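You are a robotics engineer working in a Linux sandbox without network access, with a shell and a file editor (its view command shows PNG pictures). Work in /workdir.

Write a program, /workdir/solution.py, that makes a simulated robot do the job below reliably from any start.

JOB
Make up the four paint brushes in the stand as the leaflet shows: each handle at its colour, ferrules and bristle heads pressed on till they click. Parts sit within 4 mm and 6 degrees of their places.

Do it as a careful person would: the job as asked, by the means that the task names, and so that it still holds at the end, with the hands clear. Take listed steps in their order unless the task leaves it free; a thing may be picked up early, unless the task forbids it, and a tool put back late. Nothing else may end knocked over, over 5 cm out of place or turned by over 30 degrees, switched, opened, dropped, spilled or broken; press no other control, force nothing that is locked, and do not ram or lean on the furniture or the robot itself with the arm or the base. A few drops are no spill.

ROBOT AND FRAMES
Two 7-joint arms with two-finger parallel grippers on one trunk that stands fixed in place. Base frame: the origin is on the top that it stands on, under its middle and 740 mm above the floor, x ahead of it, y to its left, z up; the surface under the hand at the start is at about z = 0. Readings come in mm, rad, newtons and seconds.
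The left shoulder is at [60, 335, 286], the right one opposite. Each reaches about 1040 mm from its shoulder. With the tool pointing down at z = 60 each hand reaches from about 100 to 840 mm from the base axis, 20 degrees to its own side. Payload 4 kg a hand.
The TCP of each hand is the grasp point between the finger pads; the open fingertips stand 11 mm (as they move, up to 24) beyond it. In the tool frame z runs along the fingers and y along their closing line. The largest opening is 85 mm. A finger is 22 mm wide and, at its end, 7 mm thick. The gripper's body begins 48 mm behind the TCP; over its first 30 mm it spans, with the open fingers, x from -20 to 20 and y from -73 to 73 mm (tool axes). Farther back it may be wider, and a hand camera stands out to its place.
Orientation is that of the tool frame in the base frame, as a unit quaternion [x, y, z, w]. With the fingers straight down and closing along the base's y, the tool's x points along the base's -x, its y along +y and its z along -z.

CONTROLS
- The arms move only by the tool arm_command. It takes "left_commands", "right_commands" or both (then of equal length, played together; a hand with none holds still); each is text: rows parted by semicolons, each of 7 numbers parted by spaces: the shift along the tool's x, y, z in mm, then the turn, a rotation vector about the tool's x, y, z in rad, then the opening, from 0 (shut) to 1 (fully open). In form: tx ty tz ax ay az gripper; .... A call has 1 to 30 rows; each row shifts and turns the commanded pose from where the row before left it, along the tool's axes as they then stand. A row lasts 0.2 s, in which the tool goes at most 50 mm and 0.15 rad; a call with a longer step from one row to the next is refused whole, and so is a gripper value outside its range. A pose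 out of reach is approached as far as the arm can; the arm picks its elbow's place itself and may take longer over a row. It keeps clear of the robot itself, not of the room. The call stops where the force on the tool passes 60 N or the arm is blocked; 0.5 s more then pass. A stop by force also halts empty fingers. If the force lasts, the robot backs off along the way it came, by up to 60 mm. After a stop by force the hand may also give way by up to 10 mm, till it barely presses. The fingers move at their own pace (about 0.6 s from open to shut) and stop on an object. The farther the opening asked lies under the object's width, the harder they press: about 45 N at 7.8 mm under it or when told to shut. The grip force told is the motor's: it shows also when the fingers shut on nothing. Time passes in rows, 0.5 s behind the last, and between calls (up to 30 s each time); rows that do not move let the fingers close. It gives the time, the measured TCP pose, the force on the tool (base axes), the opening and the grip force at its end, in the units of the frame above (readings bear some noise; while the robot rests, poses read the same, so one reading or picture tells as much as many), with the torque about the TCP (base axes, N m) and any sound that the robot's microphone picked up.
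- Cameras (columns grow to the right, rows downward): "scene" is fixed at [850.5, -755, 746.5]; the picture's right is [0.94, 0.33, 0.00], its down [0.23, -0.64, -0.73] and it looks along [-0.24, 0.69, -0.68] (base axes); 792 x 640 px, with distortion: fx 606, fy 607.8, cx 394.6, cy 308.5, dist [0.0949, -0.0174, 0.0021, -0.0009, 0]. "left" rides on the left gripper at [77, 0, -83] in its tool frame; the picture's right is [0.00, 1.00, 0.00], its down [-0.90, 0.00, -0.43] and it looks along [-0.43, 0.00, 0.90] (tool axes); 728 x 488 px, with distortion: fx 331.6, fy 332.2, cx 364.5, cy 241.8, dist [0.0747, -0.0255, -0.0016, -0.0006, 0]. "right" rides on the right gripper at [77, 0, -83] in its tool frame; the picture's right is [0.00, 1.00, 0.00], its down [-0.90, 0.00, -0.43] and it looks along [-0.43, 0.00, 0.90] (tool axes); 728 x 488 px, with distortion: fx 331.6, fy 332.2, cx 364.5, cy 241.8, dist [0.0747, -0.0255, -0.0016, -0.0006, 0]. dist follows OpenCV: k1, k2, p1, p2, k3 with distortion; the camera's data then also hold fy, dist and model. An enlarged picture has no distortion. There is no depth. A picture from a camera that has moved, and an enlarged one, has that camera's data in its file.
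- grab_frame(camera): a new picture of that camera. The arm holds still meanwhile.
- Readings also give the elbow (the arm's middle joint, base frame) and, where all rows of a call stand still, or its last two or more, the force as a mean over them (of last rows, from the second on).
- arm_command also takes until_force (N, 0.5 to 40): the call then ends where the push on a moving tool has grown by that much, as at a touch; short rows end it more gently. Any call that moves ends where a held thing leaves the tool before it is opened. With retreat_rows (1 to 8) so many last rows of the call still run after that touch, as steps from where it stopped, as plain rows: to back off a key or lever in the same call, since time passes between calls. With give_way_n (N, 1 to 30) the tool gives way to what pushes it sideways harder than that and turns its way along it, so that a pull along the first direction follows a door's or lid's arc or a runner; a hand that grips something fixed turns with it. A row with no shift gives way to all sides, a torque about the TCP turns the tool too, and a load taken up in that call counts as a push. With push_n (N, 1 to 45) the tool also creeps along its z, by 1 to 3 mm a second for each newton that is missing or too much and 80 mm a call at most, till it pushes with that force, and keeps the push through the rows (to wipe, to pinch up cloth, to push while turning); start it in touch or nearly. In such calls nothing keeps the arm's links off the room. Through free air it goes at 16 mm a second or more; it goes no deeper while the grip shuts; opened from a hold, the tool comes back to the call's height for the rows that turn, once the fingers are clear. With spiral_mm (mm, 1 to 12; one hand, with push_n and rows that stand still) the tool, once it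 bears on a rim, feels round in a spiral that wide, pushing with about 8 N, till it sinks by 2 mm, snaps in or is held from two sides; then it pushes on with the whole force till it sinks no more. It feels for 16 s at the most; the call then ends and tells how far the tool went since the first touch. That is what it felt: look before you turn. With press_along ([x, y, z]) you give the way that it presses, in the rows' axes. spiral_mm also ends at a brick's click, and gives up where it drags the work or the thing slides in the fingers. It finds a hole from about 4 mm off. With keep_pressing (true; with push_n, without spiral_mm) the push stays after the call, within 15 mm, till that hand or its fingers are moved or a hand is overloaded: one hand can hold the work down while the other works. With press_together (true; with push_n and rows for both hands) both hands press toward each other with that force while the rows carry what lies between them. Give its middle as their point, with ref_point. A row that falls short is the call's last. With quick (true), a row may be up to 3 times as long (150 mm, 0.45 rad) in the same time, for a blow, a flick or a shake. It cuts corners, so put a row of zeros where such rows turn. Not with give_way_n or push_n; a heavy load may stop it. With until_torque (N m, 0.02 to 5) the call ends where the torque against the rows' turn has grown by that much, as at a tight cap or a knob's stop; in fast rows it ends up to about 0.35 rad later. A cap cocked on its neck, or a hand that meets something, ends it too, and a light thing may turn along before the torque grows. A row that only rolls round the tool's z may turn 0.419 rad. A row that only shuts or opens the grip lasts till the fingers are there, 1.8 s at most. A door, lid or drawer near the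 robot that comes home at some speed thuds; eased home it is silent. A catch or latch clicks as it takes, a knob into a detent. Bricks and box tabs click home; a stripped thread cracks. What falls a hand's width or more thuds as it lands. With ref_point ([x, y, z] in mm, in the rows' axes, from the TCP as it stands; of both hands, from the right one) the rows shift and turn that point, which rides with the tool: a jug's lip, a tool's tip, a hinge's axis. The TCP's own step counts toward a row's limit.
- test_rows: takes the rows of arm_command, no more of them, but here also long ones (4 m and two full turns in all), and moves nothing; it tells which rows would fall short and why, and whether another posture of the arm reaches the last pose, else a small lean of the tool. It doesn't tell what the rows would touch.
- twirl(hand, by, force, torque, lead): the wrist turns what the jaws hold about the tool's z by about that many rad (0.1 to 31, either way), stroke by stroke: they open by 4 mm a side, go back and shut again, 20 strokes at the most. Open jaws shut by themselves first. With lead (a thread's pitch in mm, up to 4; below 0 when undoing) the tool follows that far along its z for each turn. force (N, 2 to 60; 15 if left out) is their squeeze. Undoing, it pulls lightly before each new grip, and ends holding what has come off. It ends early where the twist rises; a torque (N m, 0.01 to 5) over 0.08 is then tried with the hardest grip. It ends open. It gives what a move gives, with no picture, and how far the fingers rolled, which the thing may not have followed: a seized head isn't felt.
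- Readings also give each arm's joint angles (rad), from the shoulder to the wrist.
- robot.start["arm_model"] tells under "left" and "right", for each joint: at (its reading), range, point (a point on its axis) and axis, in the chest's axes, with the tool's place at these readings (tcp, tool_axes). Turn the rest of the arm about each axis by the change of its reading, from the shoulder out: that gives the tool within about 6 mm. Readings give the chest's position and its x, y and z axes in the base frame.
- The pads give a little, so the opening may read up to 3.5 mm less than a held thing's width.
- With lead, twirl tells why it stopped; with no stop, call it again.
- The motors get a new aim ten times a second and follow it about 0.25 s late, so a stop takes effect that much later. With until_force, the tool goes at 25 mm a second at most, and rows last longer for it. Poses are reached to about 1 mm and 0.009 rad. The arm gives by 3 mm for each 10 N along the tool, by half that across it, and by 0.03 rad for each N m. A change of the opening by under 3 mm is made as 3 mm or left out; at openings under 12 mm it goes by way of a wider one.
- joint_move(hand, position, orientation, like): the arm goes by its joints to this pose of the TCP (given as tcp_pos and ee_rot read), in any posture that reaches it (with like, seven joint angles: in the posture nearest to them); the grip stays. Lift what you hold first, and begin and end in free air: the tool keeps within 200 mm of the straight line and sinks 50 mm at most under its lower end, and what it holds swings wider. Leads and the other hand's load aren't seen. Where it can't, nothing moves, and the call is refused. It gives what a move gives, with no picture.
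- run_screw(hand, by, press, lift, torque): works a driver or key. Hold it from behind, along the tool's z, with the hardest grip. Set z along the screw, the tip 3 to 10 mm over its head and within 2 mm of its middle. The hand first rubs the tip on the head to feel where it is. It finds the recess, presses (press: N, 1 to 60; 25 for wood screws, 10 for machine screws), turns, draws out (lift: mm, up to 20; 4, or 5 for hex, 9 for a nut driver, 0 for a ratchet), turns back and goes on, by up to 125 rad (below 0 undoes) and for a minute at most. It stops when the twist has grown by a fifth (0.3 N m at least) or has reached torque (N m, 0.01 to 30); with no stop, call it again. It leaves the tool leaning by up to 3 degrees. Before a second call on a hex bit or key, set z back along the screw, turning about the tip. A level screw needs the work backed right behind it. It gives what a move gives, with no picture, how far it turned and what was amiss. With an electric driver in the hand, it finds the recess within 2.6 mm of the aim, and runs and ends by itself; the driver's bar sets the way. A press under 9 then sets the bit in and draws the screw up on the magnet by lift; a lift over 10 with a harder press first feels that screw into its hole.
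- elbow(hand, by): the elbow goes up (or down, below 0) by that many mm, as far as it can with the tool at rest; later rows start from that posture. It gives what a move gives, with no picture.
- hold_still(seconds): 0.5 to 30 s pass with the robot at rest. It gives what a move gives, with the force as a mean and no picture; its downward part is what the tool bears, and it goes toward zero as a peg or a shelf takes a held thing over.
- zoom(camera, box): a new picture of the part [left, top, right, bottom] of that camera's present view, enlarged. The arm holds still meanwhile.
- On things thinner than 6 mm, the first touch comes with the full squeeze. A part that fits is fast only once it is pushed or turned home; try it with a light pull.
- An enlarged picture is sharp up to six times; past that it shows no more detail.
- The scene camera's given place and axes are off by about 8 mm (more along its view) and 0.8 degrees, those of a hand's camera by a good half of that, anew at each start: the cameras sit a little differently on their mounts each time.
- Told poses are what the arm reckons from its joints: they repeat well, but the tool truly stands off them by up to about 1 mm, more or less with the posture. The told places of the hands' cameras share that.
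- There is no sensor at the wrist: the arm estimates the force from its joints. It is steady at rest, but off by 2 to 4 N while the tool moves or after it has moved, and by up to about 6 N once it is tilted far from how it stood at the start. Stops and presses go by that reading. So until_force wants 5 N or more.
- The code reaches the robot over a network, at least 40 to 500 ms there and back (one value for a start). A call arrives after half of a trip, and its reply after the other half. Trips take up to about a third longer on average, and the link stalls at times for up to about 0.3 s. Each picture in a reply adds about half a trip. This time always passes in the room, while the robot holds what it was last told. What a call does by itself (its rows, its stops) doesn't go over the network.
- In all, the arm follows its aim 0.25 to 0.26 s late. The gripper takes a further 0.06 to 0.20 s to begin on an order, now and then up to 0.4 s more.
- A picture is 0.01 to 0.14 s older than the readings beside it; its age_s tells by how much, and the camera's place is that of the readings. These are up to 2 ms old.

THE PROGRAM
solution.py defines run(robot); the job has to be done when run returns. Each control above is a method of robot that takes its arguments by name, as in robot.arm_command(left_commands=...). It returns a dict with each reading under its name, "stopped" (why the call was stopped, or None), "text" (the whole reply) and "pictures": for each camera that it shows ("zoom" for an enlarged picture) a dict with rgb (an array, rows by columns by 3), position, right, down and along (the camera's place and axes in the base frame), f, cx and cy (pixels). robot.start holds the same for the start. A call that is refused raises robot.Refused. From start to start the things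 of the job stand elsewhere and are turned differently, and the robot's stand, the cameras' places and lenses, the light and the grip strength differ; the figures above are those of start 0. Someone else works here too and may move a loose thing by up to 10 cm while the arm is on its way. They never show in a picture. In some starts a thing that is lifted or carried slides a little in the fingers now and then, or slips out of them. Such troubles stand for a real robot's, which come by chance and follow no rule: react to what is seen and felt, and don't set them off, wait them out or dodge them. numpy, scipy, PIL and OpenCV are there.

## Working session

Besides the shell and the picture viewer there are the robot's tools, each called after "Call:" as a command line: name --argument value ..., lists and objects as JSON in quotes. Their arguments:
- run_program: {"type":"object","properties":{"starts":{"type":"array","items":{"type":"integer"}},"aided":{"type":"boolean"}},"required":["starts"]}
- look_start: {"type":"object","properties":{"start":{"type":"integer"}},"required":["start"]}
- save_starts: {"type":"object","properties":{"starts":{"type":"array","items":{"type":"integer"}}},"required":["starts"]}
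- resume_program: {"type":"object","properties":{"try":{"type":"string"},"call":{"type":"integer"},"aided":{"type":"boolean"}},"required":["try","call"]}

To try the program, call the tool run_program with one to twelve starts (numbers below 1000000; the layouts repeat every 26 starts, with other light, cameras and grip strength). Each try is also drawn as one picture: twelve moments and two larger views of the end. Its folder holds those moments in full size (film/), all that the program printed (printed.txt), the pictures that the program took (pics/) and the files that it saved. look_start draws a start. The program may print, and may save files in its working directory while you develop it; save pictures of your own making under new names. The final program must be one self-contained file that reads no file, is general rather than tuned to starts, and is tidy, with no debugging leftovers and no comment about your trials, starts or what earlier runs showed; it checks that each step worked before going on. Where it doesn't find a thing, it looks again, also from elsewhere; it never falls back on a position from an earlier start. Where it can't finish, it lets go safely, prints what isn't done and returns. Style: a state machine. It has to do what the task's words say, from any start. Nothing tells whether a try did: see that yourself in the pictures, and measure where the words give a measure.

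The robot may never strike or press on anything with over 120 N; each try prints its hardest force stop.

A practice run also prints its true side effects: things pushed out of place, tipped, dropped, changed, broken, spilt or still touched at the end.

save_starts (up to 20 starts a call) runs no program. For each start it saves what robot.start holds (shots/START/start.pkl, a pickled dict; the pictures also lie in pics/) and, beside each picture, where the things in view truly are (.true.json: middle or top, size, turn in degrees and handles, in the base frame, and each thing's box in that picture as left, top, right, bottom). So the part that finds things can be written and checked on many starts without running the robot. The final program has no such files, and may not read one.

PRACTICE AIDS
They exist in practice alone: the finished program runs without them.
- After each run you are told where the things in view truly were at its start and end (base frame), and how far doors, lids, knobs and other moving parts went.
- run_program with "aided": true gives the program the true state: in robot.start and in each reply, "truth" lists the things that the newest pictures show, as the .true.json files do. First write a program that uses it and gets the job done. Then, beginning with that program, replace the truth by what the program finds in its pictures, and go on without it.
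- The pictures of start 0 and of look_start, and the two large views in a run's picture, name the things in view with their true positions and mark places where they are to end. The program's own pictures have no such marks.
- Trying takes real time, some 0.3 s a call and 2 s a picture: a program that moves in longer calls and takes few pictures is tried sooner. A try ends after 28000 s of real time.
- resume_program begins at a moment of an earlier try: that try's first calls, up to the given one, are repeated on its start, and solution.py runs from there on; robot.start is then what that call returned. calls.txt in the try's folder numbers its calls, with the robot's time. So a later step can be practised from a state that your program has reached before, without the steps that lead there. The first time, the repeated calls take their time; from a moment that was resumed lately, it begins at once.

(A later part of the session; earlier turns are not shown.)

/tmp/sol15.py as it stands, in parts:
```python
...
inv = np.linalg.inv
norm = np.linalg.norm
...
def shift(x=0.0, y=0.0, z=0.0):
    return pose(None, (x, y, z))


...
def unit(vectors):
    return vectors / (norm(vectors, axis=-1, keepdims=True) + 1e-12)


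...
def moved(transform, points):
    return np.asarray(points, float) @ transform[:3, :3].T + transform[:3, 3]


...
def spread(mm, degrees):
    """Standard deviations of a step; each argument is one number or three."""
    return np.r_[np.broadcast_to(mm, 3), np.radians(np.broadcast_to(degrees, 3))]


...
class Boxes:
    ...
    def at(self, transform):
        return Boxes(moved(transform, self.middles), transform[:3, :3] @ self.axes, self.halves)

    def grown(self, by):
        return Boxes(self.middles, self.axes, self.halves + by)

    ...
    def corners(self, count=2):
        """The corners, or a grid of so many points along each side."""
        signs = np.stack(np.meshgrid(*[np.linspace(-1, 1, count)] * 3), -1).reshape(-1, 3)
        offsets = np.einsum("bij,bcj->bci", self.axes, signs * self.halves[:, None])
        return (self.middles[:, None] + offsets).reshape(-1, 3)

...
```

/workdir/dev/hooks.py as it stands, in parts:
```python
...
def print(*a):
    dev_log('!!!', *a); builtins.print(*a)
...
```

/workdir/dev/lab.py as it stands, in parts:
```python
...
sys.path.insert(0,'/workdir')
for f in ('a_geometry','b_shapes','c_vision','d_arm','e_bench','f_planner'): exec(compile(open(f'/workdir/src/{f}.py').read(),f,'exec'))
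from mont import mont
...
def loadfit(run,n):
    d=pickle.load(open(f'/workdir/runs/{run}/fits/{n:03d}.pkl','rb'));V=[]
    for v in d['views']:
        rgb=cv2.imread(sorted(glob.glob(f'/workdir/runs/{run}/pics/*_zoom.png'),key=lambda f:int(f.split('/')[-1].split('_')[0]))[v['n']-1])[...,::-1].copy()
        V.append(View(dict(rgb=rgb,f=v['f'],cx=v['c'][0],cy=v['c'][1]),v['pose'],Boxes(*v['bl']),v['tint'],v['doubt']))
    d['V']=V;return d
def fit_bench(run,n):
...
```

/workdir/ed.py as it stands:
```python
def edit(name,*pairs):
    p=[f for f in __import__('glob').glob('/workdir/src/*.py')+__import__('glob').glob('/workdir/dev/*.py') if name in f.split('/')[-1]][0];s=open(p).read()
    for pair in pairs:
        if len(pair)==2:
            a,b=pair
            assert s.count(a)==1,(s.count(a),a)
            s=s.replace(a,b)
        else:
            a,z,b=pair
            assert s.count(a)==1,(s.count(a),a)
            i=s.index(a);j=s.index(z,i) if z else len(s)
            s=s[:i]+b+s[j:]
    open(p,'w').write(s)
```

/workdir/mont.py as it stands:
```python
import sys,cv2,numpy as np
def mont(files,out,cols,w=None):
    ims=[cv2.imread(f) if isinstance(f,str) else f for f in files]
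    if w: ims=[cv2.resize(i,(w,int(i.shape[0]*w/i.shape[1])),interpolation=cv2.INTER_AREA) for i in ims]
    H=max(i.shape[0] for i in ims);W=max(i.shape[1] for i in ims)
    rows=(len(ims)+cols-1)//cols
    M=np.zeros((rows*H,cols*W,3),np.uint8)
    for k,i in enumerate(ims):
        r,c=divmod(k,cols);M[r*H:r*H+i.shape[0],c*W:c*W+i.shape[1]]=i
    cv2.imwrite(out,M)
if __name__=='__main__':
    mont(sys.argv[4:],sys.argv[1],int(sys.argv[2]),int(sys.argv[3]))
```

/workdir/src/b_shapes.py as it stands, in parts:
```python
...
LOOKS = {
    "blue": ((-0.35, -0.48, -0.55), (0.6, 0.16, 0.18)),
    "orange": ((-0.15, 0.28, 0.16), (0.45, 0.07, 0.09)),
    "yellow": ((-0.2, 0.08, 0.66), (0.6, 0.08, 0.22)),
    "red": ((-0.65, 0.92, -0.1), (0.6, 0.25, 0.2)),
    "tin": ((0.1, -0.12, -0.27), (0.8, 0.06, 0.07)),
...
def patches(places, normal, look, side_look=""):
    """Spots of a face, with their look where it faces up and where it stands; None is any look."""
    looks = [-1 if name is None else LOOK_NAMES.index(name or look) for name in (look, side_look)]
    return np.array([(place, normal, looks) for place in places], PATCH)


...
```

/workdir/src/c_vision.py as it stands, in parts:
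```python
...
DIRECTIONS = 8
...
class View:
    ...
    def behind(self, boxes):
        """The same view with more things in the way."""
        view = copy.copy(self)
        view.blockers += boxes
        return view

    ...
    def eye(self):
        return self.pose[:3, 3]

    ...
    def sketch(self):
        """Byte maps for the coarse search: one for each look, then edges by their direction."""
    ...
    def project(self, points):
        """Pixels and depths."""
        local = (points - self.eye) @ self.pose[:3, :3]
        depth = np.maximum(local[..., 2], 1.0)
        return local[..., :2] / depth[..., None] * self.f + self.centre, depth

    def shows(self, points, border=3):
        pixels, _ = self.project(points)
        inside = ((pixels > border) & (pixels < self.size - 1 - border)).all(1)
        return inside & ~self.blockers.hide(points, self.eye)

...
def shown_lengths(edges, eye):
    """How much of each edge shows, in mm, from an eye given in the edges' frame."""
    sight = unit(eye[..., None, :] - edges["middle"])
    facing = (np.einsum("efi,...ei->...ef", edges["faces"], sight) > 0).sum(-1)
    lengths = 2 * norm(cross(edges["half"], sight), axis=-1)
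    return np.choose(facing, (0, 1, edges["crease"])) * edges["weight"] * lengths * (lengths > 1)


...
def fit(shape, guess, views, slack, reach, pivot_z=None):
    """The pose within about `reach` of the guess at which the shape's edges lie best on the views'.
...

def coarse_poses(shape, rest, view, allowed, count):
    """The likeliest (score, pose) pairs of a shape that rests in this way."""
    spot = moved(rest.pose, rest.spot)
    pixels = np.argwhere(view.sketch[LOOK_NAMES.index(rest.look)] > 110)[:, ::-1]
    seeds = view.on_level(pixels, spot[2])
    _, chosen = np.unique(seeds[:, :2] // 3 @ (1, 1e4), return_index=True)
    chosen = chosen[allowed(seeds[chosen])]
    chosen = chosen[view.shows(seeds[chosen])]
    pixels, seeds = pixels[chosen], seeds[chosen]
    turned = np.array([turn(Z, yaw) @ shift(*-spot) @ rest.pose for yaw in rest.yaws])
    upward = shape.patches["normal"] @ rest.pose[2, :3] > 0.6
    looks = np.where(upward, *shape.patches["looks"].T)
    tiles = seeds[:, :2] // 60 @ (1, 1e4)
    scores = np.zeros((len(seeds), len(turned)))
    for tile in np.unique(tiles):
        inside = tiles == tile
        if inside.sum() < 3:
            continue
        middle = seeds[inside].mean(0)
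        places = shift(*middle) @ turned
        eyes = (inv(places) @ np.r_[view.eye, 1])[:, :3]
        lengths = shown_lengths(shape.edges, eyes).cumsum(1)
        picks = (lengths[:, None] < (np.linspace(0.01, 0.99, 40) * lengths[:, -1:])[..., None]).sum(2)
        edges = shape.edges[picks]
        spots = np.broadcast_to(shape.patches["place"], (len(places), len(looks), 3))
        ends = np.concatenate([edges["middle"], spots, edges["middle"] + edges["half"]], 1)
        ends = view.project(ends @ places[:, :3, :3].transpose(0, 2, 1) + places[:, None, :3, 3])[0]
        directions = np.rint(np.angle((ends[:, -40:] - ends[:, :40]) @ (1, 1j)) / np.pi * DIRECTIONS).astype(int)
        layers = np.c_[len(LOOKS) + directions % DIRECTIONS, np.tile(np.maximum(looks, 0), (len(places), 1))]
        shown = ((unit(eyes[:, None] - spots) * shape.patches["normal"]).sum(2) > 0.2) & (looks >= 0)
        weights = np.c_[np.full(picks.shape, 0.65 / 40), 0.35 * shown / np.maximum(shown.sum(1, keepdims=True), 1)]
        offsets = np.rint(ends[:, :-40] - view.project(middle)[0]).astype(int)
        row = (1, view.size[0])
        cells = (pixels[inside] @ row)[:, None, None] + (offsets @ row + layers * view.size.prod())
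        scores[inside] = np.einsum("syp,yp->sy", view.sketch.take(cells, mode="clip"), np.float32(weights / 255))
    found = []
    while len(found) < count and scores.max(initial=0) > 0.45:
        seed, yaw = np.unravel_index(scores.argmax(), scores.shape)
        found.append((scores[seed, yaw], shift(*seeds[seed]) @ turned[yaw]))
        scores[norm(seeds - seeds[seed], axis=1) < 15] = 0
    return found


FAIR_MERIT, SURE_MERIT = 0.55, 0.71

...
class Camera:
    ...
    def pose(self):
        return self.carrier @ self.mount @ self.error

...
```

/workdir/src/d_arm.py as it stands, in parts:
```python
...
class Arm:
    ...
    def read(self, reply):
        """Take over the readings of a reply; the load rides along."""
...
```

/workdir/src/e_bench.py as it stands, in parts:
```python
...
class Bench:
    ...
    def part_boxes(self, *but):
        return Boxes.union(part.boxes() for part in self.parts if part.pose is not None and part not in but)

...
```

```bash
cd /workdir && grep -n -E "SURVEY|found" runs/017_start7/log.txt | grep -A1 SURVEY | grep found | cut -c1-60 | tail -3; cat > /tmp/g.py <<'E'
exec(open('/workdir/dev/lab.py').read())
rows=[]
for run,n,c in (('017_start4',59,(461,-116,27)),('017_start7',19,(621,-15,41))):
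    d=loadfit(run,n);r=[]
    for v in d['V']:
        p,z=v.project(np.array([c],float));h=55*v.f/z[0]
        if v.shows(np.array([c],float)+(0,0,40))[0]:
            im=cv2.warpAffine(v.rgb[...,::-1],np.array([[150/h,0,150-p[0,0]*150/h],[0,150/h,150-p[0,1]*150/h]]),(300,300),flags=cv2.INTER_CUBIC);r.append(im)
    rows+=r;print(len(r),len(d['V']))
cv2.imwrite('m1.png',np.hstack(rows))
E
python /tmp/g.py
```

```text
12:   fit 2 found first twin head merit 0.83 share 0.87 firm
84:   fit 27 found red handle merit 0.80 share 0.78 firm 0.7
164:   fit 44 found medium ferrule merit 0.77 share 0.73 fir
3 7
2 2
```

View /workdir/m1.png

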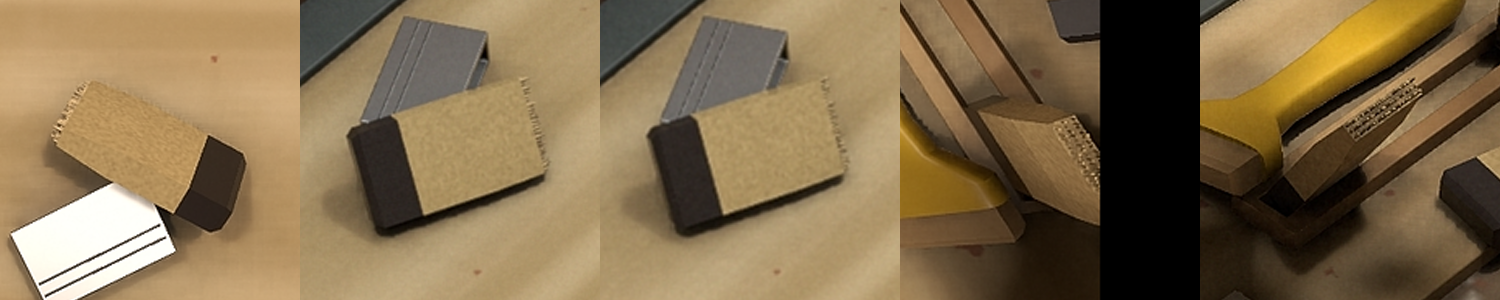

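```bash
cd /workdir && python - <<'E'
from ed import edit
edit('c_vision',
("""def coarse_poses(shape, rest, view, allowed, count):""",
'''def templates(shape, places, view):
    """For each pose, the pixels at which the shape shows, the sketch's map for each of them, and their weights."""
    eyes = (inv(places) @ np.r_[view.eye, 1])[:, :3]
    lengths = shown_lengths(shape.edges, eyes).cumsum(1)
    picks = (lengths[:, None] < (np.linspace(0.01, 0.99, 40) * lengths[:, -1:])[..., None]).sum(2)
    edges = shape.edges[picks]
    looks = np.where(places[:, 2, :3] @ shape.patches["normal"].T > 0.6, *shape.patches["looks"].T)
    spots = np.broadcast_to(shape.patches["place"], (*looks.shape, 3))
    ends = np.concatenate([edges["middle"], spots, edges["middle"] + edges["half"]], 1)
    ends = view.project(ends @ places[:, :3, :3].transpose(0, 2, 1) + places[:, None, :3, 3])[0]
    directions = np.rint(np.angle((ends[:, -40:] - ends[:, :40]) @ (1, 1j)) / np.pi * DIRECTIONS).astype(int)
    shown = ((unit(eyes[:, None] - spots) * shape.patches["normal"]).sum(2) > 0.2) & (looks >= 0)
    weights = np.c_[np.full(picks.shape, 0.65 / 40), 0.35 * shown / np.maximum(shown.sum(1, keepdims=True), 1)]
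    return ends[:, :-40], np.c_[len(LOOKS) + directions % DIRECTIONS, np.maximum(looks, 0)], np.float32(weights / 255)


def coarse_poses(shape, rest, view, allowed, count):'''),
("""    upward = shape.patches["normal"] @ rest.pose[2, :3] > 0.6
    looks = np.where(upward, *shape.patches["looks"].T)
""",""),
("""        places = shift(*middle) @ turned
""","""        row = (1, view.size[0])""",
"""        ends, layers, weights = templates(shape, shift(*middle) @ turned, view)
        offsets = np.rint(ends - view.project(middle)[0]).astype(int)
"""),
("""mode="clip"), np.float32(weights / 255))""","""mode="clip"), weights)"""),
("""FAIR_MERIT, SURE_MERIT =""",
'''def fit_tumbled(shape, guess, views):
    """Fit a part that lies near the guess at any slant: a swarm of poses closes in on the views' sketches."""
    random, middle = np.random.default_rng(0), shift(z=shape.height / 2)
    places = (guess @ middle)[None]
    views = [view for view in views if view.shows(shape.body.at(guess).corners(3)).mean() > 0.5]
    for size in np.geomspace(1, 0.06, 8) if views else ():
        steps = random.normal(size=(900, 6)) * size * spread(10, 24)
        moves = np.tile(np.eye(4), (len(steps), 1, 1))
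        moves[:, :3, :3], moves[:, :3, 3] = Rotation.from_rotvec(steps[:, 3:]).as_matrix(), steps[:, :3]
        places = np.r_[places, random.choice(places, len(moves)) @ moves]
        scores = np.zeros(len(places))
        for view in views:
            pixels, layers, weights = templates(shape, places @ inv(middle), view)
            pixels = np.clip(np.rint(pixels), 0, view.size - 1).astype(int)
            scores += (view.sketch[layers, pixels[..., 1], pixels[..., 0]] * weights).sum(1)
        places = places[np.argsort(-scores)[:30]]
    return fit(shape, places[0] @ inv(middle), views, spread(3, 6), 5)


FAIR_MERIT, SURE_MERIT ='''))
E
cat > dev/t18.py <<'E'
exec(open('/workdir/dev/lab.py').read())
for run,n,name,c in (('017_start4',59,'first twin head',(461,-116,27)),('017_start7',19,'second twin head',(621,-15,41)),('017_start7',27,'second twin head',(621,-15,41)),('017_start7',44,'second twin head',(621,-15,41))):
    d=loadfit(run,n);b=fit_bench(run,n);p=b.N[name];p.pose=None;V=[v.behind(b.part_boxes().grown(1)) for v in d['V']];t=time.time()
    G=sorted([(s,k,T) for k,v in enumerate(V) for r in p.shape.rests for s,T in coarse_poses(p.shape,r,v,b.on_table,4)],key=lambda g:-g[0])
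    print(run,n,len(G),'%.1fs'%(time.time()-t))
    for i,(s,k,T) in enumerate(G):
        e=norm(moved(T,34*Z)-c)
        if i<4 or e<35 and i<25:
            t=time.time();f=fit_tumbled(p.shape,T,V);print('  %d v%d s%.2f e%d -> m%.2f s%.2f f%.2f c%.2f seen %d e%.1f tilt %d %.1fs'%(i,k,s,e,f.merit,f.share,f.firmness,f.colour,f.seen,norm(moved(f.pose,34*Z)-c),np.degrees(np.arccos(f.pose[2,2])),time.time()-t))
E
python dev/t18.py
```

```text
017_start4 59 52 2.2s
  0 v0 s0.80 e408 -> m0.00 s0.00 f0.00 c0.00 seen 0 e408.8 tilt 0 0.0s
  1 v1 s0.80 e344 -> m0.00 s0.00 f0.00 c0.00 seen 0 e344.8 tilt 0 0.0s
  2 v0 s0.79 e320 -> m0.00 s0.00 f0.00 c0.00 seen 0 e320.6 tilt 0 0.0s
  3 v0 s0.76 e336 -> m0.00 s0.00 f0.00 c0.00 seen 0 e336.1 tilt 0 0.0s
  6 v5 s0.75 e13 -> m0.72 s0.72 f0.59 c0.84 seen 767 e1.0 tilt 90 0.8s
  9 v6 s0.71 e13 -> m0.72 s0.72 f0.59 c0.84 seen 767 e1.0 tilt 89 0.9s
  16 v2 s0.65 e10 -> m0.61 s0.64 f0.34 c0.84 seen 686 e1.8 tilt 89 0.9s
  19 v5 s0.60 e12 -> m0.72 s0.72 f0.59 c0.84 seen 767 e1.1 tilt 89 0.9s
  20 v6 s0.56 e12 -> m0.72 s0.72 f0.60 c0.84 seen 767 e1.0 tilt 89 0.9s
017_start7 19 18 0.9s
  0 v1 s0.75 e232 -> m0.00 s0.00 f0.00 c0.00 seen 0 e232.8 tilt 0 0.0s
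  1 v1 s0.74 e156 -> m0.00 s0.00 f0.00 c0.00 seen 0 e156.4 tilt 0 0.0s
  2 v0 s0.72 e227 -> m0.00 s0.00 f0.00 c0.00 seen 0 e227.3 tilt 0 0.0s
  3 v1 s0.71 e134 -> m0.00 s0.00 f0.00 c0.00 seen 0 e134.9 tilt 0 0.0s
017_start7 27 13 0.7s
  0 v1 s0.74 e232 -> m0.00 s0.00 f0.00 c0.00 seen 0 e232.1 tilt 0 0.0s
  1 v1 s0.71 e298 -> m0.00 s0.00 f0.00 c0.00 seen 0 e298.5 tilt 0 0.0s
  2 v1 s0.71 e134 -> m0.00 s0.00 f0.00 c0.00 seen 0 e134.7 tilt 0 0.0s
  3 v0 s0.69 e190 -> m0.59 s0.58 f0.48 c0.70 seen 53 e174.2 tilt 22 0.3s
017_start7 44 19 1.1s
  0 v1 s0.67 e135 -> m0.00 s0.00 f0.00 c0.00 seen 0 e135.2 tilt 0 0.0s
  1 v1 s0.60 e151 -> m0.00 s0.00 f0.00 c0.00 seen 0 e151.5 tilt 0 0.0s
  2 v1 s0.57 e118 -> m0.52 s0.57 f0.39 c0.60 seen 141 e122.6 tilt 38 0.3s
  3 v1 s0.53 e255 -> m0.43 s0.23 f0.27 c0.78 seen 119 e262.0 tilt 116 0.6s
  11 v0 s0.50 e10 -> m0.76 s0.84 f0.64 c0.82 seen 316 e1.5 tilt 33 0.6s
  12 v0 s0.50 e16 -> m0.75 s0.84 f0.64 c0.78 seen 316 e1.7 tilt 33 0.6s
```

```bash
cd /workdir && ls && wc -l src/* && cat build.py && cat src/a_geometry.py src/b_shapes.py
```

```text
all.txt
build.py
dev
ed.py
lg.sh
m1.png
m2.png
mont.py
o1.txt
o2.txt
pics
runs
shots
show.py
show2.py
solution.py
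src
src_v14
start0
trc.sh
   162 src/a_geometry.py
   257 src/b_shapes.py
   461 src/c_vision.py
   271 src/d_arm.py
   222 src/e_bench.py
   372 src/f_planner.py
   416 src/g_machine.py
  2161 total
import sys,glob,re
parts=[open(f).read().strip('\n') for f in sorted(glob.glob('/workdir/src/*.py'))]
s='\n\n\n'.join(parts)+'\n'
if 'final' in sys.argv: s=''.join(l for l in s.splitlines(True) if not l.rstrip().endswith('#DEV'))
else: s+=open('/workdir/dev/hooks.py').read()
open('/workdir/solution.py','w').write(s);compile(s,'solution.py','exec');print(len(s.splitlines()),'lines')
"""Make up four paint brushes in their stand: handles, then ferrules, then bristle heads.

A part that lies flat is picked up by its sides and passed to the other hand, which
takes it from its top end by its faces; a part that stands is taken that way at once.
All poses come from fitting edge models of the things to the cameras' pictures.
Lengths are in mm; poses are 4 x 4 matrices, in the base frame unless said otherwise.
"""
import copy
import itertools
from dataclasses import dataclass, replace
from enum import Enum, auto
from functools import cached_property, lru_cache

import cv2
import numpy as np
from scipy.ndimage import gaussian_filter1d
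from scipy.optimize import least_squares
from scipy.spatial import ConvexHull
from scipy.spatial.transform import Rotation


# ---------------------------------------------------------------- geometry

X, Y, Z = np.eye(3)
inv = np.linalg.inv
norm = np.linalg.norm


def pose(rotation=None, origin=(0, 0, 0)):
    result = np.eye(4)
    if rotation is not None:
        result[:3, :3] = rotation
    result[:3, 3] = origin
    return result


def shift(x=0.0, y=0.0, z=0.0):
    return pose(None, (x, y, z))


def rotation(vector):
    return cv2.Rodrigues(np.array(vector, float))[0]


def turn(axis, degrees):
    return pose(rotation(np.radians(degrees) * np.asarray(axis)))


def unit(vectors):
    return vectors / (norm(vectors, axis=-1, keepdims=True) + 1e-12)


def cross(a, b):
    """As numpy's, but quick on small arrays."""
    a, b, next_axes, last_axes = np.asarray(a), np.asarray(b), (1, 2, 0), (2, 0, 1)
    return a.take(next_axes, -1) * b.take(last_axes, -1) - a.take(last_axes, -1) * b.take(next_axes, -1)


def turn_onto(a, b):
    """The least turn that takes one direction to another."""
    return pose(rotation(unit(cross(a, b)) * np.arctan2(norm(cross(a, b)), a @ b)))


def frame(z, y, origin=(0, 0, 0)):
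    """The pose with this z axis, and its y axis as near to y as can be."""
    z = unit(np.asarray(z, float))
    x = unit(cross(y, z))
    return pose(np.column_stack([x, cross(z, x), z]), origin)


def moved(transform, points):
    return np.asarray(points, float) @ transform[:3, :3].T + transform[:3, 3]


def from_step(step):
    """The pose of six numbers: a shift and a rotation vector."""
    return pose(rotation(step[3:]), step[:3])


def to_step(transform):
    return np.r_[transform[:3, 3], Rotation.from_matrix(transform[:3, :3]).as_rotvec()]


def spread(mm, degrees):
    """Standard deviations of a step; each argument is one number or three."""
    return np.r_[np.broadcast_to(mm, 3), np.radians(np.broadcast_to(degrees, 3))]


def distance(a, b):
    """How far two poses lie apart, in mm and degrees."""
    step = to_step(inv(a) @ b)
    return np.array([norm(step[:3]), np.degrees(norm(step[3:]))])


def between(a, b, share):
    step = to_step(inv(a) @ b)
    return a @ from_step(step * share)


def evenly(stops, count, weights=1.0):
    """So many evenly spaced points of the line through these stops."""
    marks = np.r_[0, (norm(np.diff(stops, axis=0) * weights, axis=1) + 1e-9).cumsum()]
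    return np.column_stack([np.interp(np.linspace(0, marks[-1], count), marks, column) for column in np.transpose(stops)])


class Boxes:
    """A set of oriented boxes, for clearances and lines of sight."""

    def __init__(self, middles, axes, halves):
        self.middles, self.axes, self.halves = middles, axes, halves

    @classmethod
    def of(cls, *spans):
        """Axis-aligned boxes, each given as (x0, x1, y0, y1, z0, z1)."""
        spans = np.array(spans, float).reshape(-1, 3, 2)
        return cls(spans.mean(2), np.tile(np.eye(3), (len(spans), 1, 1)), np.ptp(spans, axis=2) / 2)

    @classmethod
    def union(cls, sets):
        return sum(sets, cls.of())

    def at(self, transform):
        return Boxes(moved(transform, self.middles), transform[:3, :3] @ self.axes, self.halves)

    def grown(self, by):
        return Boxes(self.middles, self.axes, self.halves + by)

    def __add__(self, other):
        return Boxes(np.concatenate([self.middles, other.middles]), np.concatenate([self.axes, other.axes]),
                     np.concatenate([self.halves, other.halves]))

    def corners(self, count=2):
        """The corners, or a grid of so many points along each side."""
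        signs = np.stack(np.meshgrid(*[np.linspace(-1, 1, count)] * 3), -1).reshape(-1, 3)
        offsets = np.einsum("bij,bcj->bci", self.axes, signs * self.halves[:, None])
        return (self.middles[:, None] + offsets).reshape(-1, 3)

    def gap(self, other, far=60.0):
        """A lower bound of the least distance to the other boxes, below 0 where they overlap."""
        apart = other.middles[None] - self.middles[:, None]
        reach = norm(self.halves, axis=1)[:, None] + norm(other.halves, axis=1)
        i, j = np.nonzero(norm(apart, axis=2) - reach < far)
        if not len(i):
            return far
        a, b = self.axes[i], other.axes[j]
        rows_a, rows_b = a.transpose(0, 2, 1), b.transpose(0, 2, 1)
        across = cross(rows_a[:, :, None], rows_b[:, None]).reshape(-1, 9, 3)
        across = np.where(norm(across, axis=2, keepdims=True) > 1e-3, unit(across), rows_a[:, :1])
        ways = np.concatenate([rows_a, rows_b, across], axis=1)
        gaps = (np.abs(ways @ apart[i, j][..., None]) - np.abs(ways @ a) @ self.halves[i][..., None]
                - np.abs(ways @ b) @ other.halves[j][..., None])
        return min(far, gaps.max(axis=1).min())

    def hide(self, points, eye):
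        """Which of the points cannot be seen from the eye."""
        start = np.einsum("pbi,bij->pbj", points[:, None] - self.middles, self.axes)
        ray = np.einsum("pi,bij->pbj", eye - points, self.axes) + 1e-9
        first, second = (-self.halves - start) / ray, (self.halves - start) / ray
        enter, leave = np.minimum(first, second).max(2), np.maximum(first, second).min(2)
        return ((np.maximum(enter, 0) < leave) & (leave < 1)).any(1)



# ---------------------------------------------------------------- the things

EDGE = np.dtype([("middle", float, 3), ("half", float, 3), ("faces", float, (2, 3)),
                 ("crease", float), ("weight", float), ("gain", float, 3)])
PATCH = np.dtype([("place", float, 3), ("normal", float, 3), ("looks", int, 2)])

# Brightness, redness and yellowness against the board's: the usual values and their spreads.
LOOKS = {
    "blue": ((-0.35, -0.48, -0.55), (0.6, 0.16, 0.18)),
    "orange": ((-0.15, 0.28, 0.16), (0.45, 0.07, 0.09)),
    "yellow": ((-0.2, 0.08, 0.66), (0.6, 0.08, 0.22)),
    "red": ((-0.65, 0.92, -0.1), (0.6, 0.25, 0.2)),
    "tin": ((0.1, -0.12, -0.27), (0.8, 0.06, 0.07)),
    "plug": ((-0.8, -0.07, -0.24), (0.45, 0.06, 0.07)),
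    "plug side": ((-1.3, 0.05, 0.0), (0.35, 0.12, 0.2)),
    "bristle": ((0.0, 0.0, 0.03), (0.35, 0.05, 0.08)),
    "bristle side": ((-0.7, 0.11, 0.17), (0.28, 0.06, 0.08)),
    "wood": ((-0.5, 0.14, 0.0), (0.5, 0.07, 0.1)),
    "plate": ((-0.55, -0.17, -0.24), (0.5, 0.06, 0.07)),
    "hole": ((-1.7, 0.0, -0.1), (0.4, 0.3, 0.3)),
}
LOOK_NAMES = list(LOOKS)

BOARD_TOP, STAND_TOP = 9.0, 70.0
SOCKETS = {"blue": -125.0, "orange": -25.0, "yellow": 60.0, "red": 128.0}
GROOVES = np.array([22.4, 27.4])


def edge(a, b, faces, crease=1.0, weight=1.0, piece=7.0, gain=(1, 1, 1)):
    """An edge between two faces, in short pieces; crease tells how well it shows inside the outline."""
    count = max(1, round(norm(b - a) / piece))
    half = (b - a) / count / 2
    return np.array([(a + (2 * k + 1) * half, half, faces, crease, weight, gain) for k in range(count)], EDGE)


def loop(corners, face, **options):
    """The border of a figure on a face."""
    return np.concatenate([edge(a, b, (face, face), **options) for a, b in zip(corners, np.roll(corners, -1, 0))])


def section(z, width, thickness, radius=0.0):
    """The corners of a rectangle round the z axis, rounded if it has a radius."""
    corners = []
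    for quarter, (x, y) in enumerate(((1, 1), (-1, 1), (-1, -1), (1, -1))):
        for angle in np.radians(90 * quarter + np.array((0, 30, 60, 90) if radius else (0,))):
            corners.append((x * (width / 2 - radius) + radius * np.cos(angle),
                            y * (thickness / 2 - radius) + radius * np.sin(angle), z))
    return np.array(corners)


def loft(*sections, marked=None, **options):
    """The edges of the body through these sections; its colour changes at the height `marked`."""
    rings = np.array([section(*numbers) for numbers in sections])
    onward = np.roll(rings, -1, 1)
    sides = unit(cross(onward[1:] - rings[:-1], rings[1:] - onward[:-1]))
    cap = np.broadcast_to(Z, sides[:1].shape)
    layers = np.concatenate([-cap, sides, cap])
    lines = [(rings[k, j], onward[k, j], layers[k:k + 2, j]) for k, j in np.ndindex(rings.shape[:2])]
    lines += [(rings[k, j], rings[k + 1, j], sides[k, [j - 1, j]]) for k, j in np.ndindex(sides.shape[:2])]
    creases = [1.0 if a[2] == b[2] == marked else 0.8 * (faces[0] @ faces[1] < 0.6) for a, b, faces in lines]
    return np.concatenate([edge(*line, crease, **options) for line, crease in zip(lines, creases)])


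def patches(places, normal, look, side_look=""):
    """Spots of a face, with their look where it faces up and where it stands; None is any look."""
    looks = [-1 if name is None else LOOK_NAMES.index(name or look) for name in (look, side_look)]
    return np.array([(place, normal, looks) for place in places], PATCH)


def on_faces(xs, y, zs, *looks):
    return np.concatenate([patches(itertools.product(xs, [side * y], zs), side * Y, *looks) for side in (-1, 1)])


@dataclass(eq=False)
class Rest:
    """A way in which a thing rests on the board, and a spot of a telling look that then shows."""
    pose: np.ndarray
    spot: tuple
    look: str
    yaws: np.ndarray


@dataclass(eq=False)
class Shape:
    """core hides the shape's own edges; body is what must not be run into."""
    edges: np.ndarray
    patches: np.ndarray
    core: Boxes
    body: Boxes
    rests: list
    shiny: bool = False

    @cached_property
    def height(self):
        return self.body.corners()[:, 2].max()

    @cached_property
    def width(self):
        return 2 * self.body.halves[:, 0].max()


def lying(thickness):
    return shift(z=BOARD_TOP + thickness / 2) @ turn(X, 90)


def on_edge(width):
    return shift(z=BOARD_TOP + width / 2) @ turn(Y, -90)


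STANDING = shift(z=BOARD_TOP)
FULL_TURN, HALF_TURN = np.arange(0, 360, 6), np.arange(0, 180, 6)


def stand_shape():
    """The stand on its board; x runs to the front, y from the blue socket to the red one."""
    edges = [loft((14.8, 47, 329), (STAND_TOP, 48, 329.5), piece=20, weight=0.5),
             loft((10, 100, 350), (14.5, 100, 350), piece=20, weight=0.5),
             loop(section(BOARD_TOP, 330, 860) + 50 * X, Z, piece=30, weight=0.3)]
    spots = [patches(itertools.product([-17], range(-150, 151, 60), [STAND_TOP]), Z, "wood"),
             patches(itertools.product([42], range(-150, 151, 60), [14.5]), Z, "plate")]
    for colour, y in SOCKETS.items():
        edges += [loop(section(STAND_TOP, 17, 28) + y * Y, Z), loop(section(70.8, 9.2, 28.2) + (16.5, y, 0), Z)]
        spots += [patches([(16.5, y + along, 70.8) for along in (-7, 0, 7)], Z, colour),
                  patches([(0, y, STAND_TOP)], Z, "hole")]
    body = Boxes.of((-24, 24, -165, 165, 9, STAND_TOP), (-50, 50, -175, 175, 9, 14.5))
    rest = Rest(np.eye(4), (16.5, SOCKETS["yellow"], 70.8), "yellow", np.arange(0, 360, 1.5))
    return Shape(np.concatenate(edges), np.concatenate(spots), Boxes.of((-23, 23, -163, 163, 16, 68)), body, [rest])


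def handle_shape(colour, width):
    """In each part's frame x is its width, y its thickness, and z runs up from its lower end."""
    hue_gain = 0.4 / norm(LOOKS[colour][0][1:])
    grip = loft((0, 10, 7, 2.5), (3, 15.8, 10.5, 4), (10, 23.5, 14, 5), (22, 26.2, 15, 5.5), (50, 26.6, 15.5, 5.5),
                (75, 22.3, 14.5, 5), (95, 19, 13.5, 5), (110, 18.7, 13.5, 5), (121, 22.5, 13.5, 5),
                (136, width - 1, 16.8, 5), (148, width, 16.8, 5), marked=148, piece=9, gain=(0.15, hue_gain, hue_gain))
    tenon = loft((148, width - 4.2, 12.6), (160, width - 4.2, 12.6), (163, width - 7.5, 9.3))
    spots = np.r_[on_faces([0], 7, range(28, 125, 16), colour),
                  on_faces(np.linspace(-0.4, 0.4, 5) * width, 8.4, [142], colour)]
    body = Boxes.of((-13.3, 13.3, -7.7, 7.7, 0, 125), (-width / 2, width / 2, -8.4, 8.4, 125, 163))
    core = Boxes.of((3 - width / 2, width / 2 - 3, -6.5, 6.5, 137, 147), (4 - width / 2, width / 2 - 4, -5, 5, 147, 160))
    rests = [Rest(lying(17), (0, 7, 80), colour, FULL_TURN)]
    return Shape(np.r_[grip, tenon[tenon["middle"][:, 2] > 148]], spots, core, body, rests)


def ferrule_shape(width):
    width -= 0.2
    edges = np.r_[loft((0, width, 16.9), (34, width, 16.9)),
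                  loop(section(34, width - 3, 13.9), Z, weight=0.4), loop(section(0, width - 3, 13.9), -Z, weight=0.4)]
    xs = np.linspace(-0.4, 0.4, 5) * width
    spots = np.r_[on_faces(xs, 8.45, (4, 17, 31), "tin", None),
                  patches(itertools.product(xs, (-7.7, 7.7), [34]), Z, "tin", None),
                  patches(itertools.product(xs, (-7.7, 7.7), [0]), -Z, "tin", None),
                  patches(itertools.product([width / 2], (-4, 4), (5, 17, 29)), X, "tin", None),
                  patches(itertools.product([-width / 2], (-4, 4), (5, 17, 29)), -X, "tin", None)]
    rests = [Rest(lying(17), (0, 8.45, 17), "tin", HALF_TURN), Rest(STANDING, (0, 7.7, 34), "tin", HALF_TURN),
             Rest(on_edge(width), (width / 2, 0, 17), "tin", HALF_TURN)]
    return Shape(edges, spots, Boxes.of(), Boxes.of((-width / 2, width / 2, -8.45, 8.45, 0, 34)), rests, shiny=True)


@lru_cache(maxsize=None)
def head_shape(width):
    edges = loft((0, width - 3.1, 8.2), (4.9, width, 12.5), (18, width, 12.5), (47, width, 12.4), (66, width, 6.9),
                 marked=18)
    xs = np.linspace(-0.38, 0.38, 4) * width
    spots = np.r_[on_faces(xs, 6.2, (11, 15), "plug", "plug side"), on_faces(xs, 6.2, (24, 42), "bristle", "bristle side"),
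                  patches([(x, 4.9, 56) for x in xs], Y + 0.3 * Z, "bristle", "bristle side"),
                  patches([(x, -4.9, 56) for x in xs], 0.3 * Z - Y, "bristle", "bristle side"),
                  patches([(width / 2, 0, z) for z in (8, 14)], X, "plug", "plug side"),
                  patches([(width / 2, 0, z) for z in (26, 46)], X, "bristle", "bristle side")]
    rests = [Rest(lying(12.5), (0, 6.2, 11), "plug", FULL_TURN), Rest(STANDING, (0, 4.9, 56), "bristle side", FULL_TURN),
             Rest(on_edge(width), (width / 2, 0, 11), "plug", FULL_TURN)]
    body = Boxes.of((-width / 2, width / 2, -6.25, 6.25, 0, 50), (-width / 2, width / 2, -4.5, 4.5, 50, 68))
    return Shape(edges, spots, Boxes.of(), body, rests)


# The fixed things, in the board's frame, which is the stand's too; only the robot's pieces are in its own.
STAND = stand_shape()
BOARD = Boxes.of((-115, 215, -430, 430, -20, BOARD_TOP))
RACK = Boxes.of((134, 142.3, 12, 373, 0, 19), (157.7, 166, 12, 373, 0, 19),
                (134, 166, 12, 20, 0, 19), (134, 166, 365, 373, 0, 19))
TABLE = Boxes.of((-630, 255, -780, 780, -60, 0))
WALLS = Boxes.of((-800, -620, -900, 900, 0, 1200), (-800, 600, 745, 900, 0, 1200))
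LEAFLET_ZONE = Boxes.of((-200, 0, -335, 365, 0, 305)).at(shift(x=-125) @ turn(Y, -24.5))
MAST = Boxes.of((-80, 55, -55, 55, 0, 1200))
ARM_FEET = Boxes.of((5, 115, 280, 390, 0, 330), (5, 115, -390, -280, 0, 330))


@dataclass(frozen=True)
class Kind:
    """How a kind of part is held and seated; but for the thickness, all lengths run along its axis.

    seat: its lower end above its carrier's. depth: how far it overlaps its carrier.
    entered: the height over its seat below which it is past the rim.
    top_holds: the fingertips' heights for seating it. side_holds: where to take it by its sides.
    """
    thickness: float
    seat: float
    depth: float
    entered: float
    top_holds: tuple
    side_holds: tuple


HANDLE = Kind(16.8, 20.0, 50.0, 4.0, (135,), (46, 34, 22))
FERRULE = Kind(16.9, 148.0, 15.0, 7.5, (13, 20), (15, 8, 23))
HEAD = Kind(12.5, 15.0, 19.0, 16.0, (25, 31), (24, 11, 35, 46, 56))


@dataclass(eq=False)
class Part:
    """pose is None while the part is not found. grooves sums up the signs that it is the right way up.

    It is seated once it rests on its brush, and home once it has clicked or needs no click.
    failures are the grasps of it that came to nothing. It is skipped if it or its carrier cannot be had.
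    """
    name: str
    kind: Kind
    colour: str
    width: float
    shape: Shape
    carrier: "Part" = None
    offset: float = 0.0
    pose: np.ndarray = None
    grooves: float = 0.0
    seated: bool = False
    home: bool = False
    skipped: bool = False
    failures: tuple = ()
    regrips: int = 0

    @property
    def middle(self):
        return moved(self.pose, self.shape.height / 2 * Z)

    @property
    def level(self):
        """The height of its lower end in the finished brush."""
        return self.kind.seat + (self.carrier.level if self.carrier else 0)

    def boxes(self):
        return self.shape.body.at(self.pose)


def make_parts():
    """All parts, in the leaflet's order."""
    handles, ferrules, heads = [], [], []
    for colour, size, width in (("blue", "double", 80), ("orange", "wide", 66), ("yellow", "medium", 54),
                                ("red", "narrow", 29)):
        handles.append(Part(f"{colour} handle", HANDLE, colour, 26.6, handle_shape(colour, width)))
        ferrules.append(Part(f"{size} ferrule", FERRULE, colour, width, ferrule_shape(width), handles[-1]))
        slots = ((("first twin", 36.5, -19.6), ("second twin", 36.5, 19.6)) if size == "double"
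                 else ((size, width - 4.5, 0.0),))
        heads += [Part(f"{name} head", HEAD, colour, across, head_shape(across), ferrules[-1], offset)
                  for name, across, offset in slots]
    return handles + ferrules + heads
```

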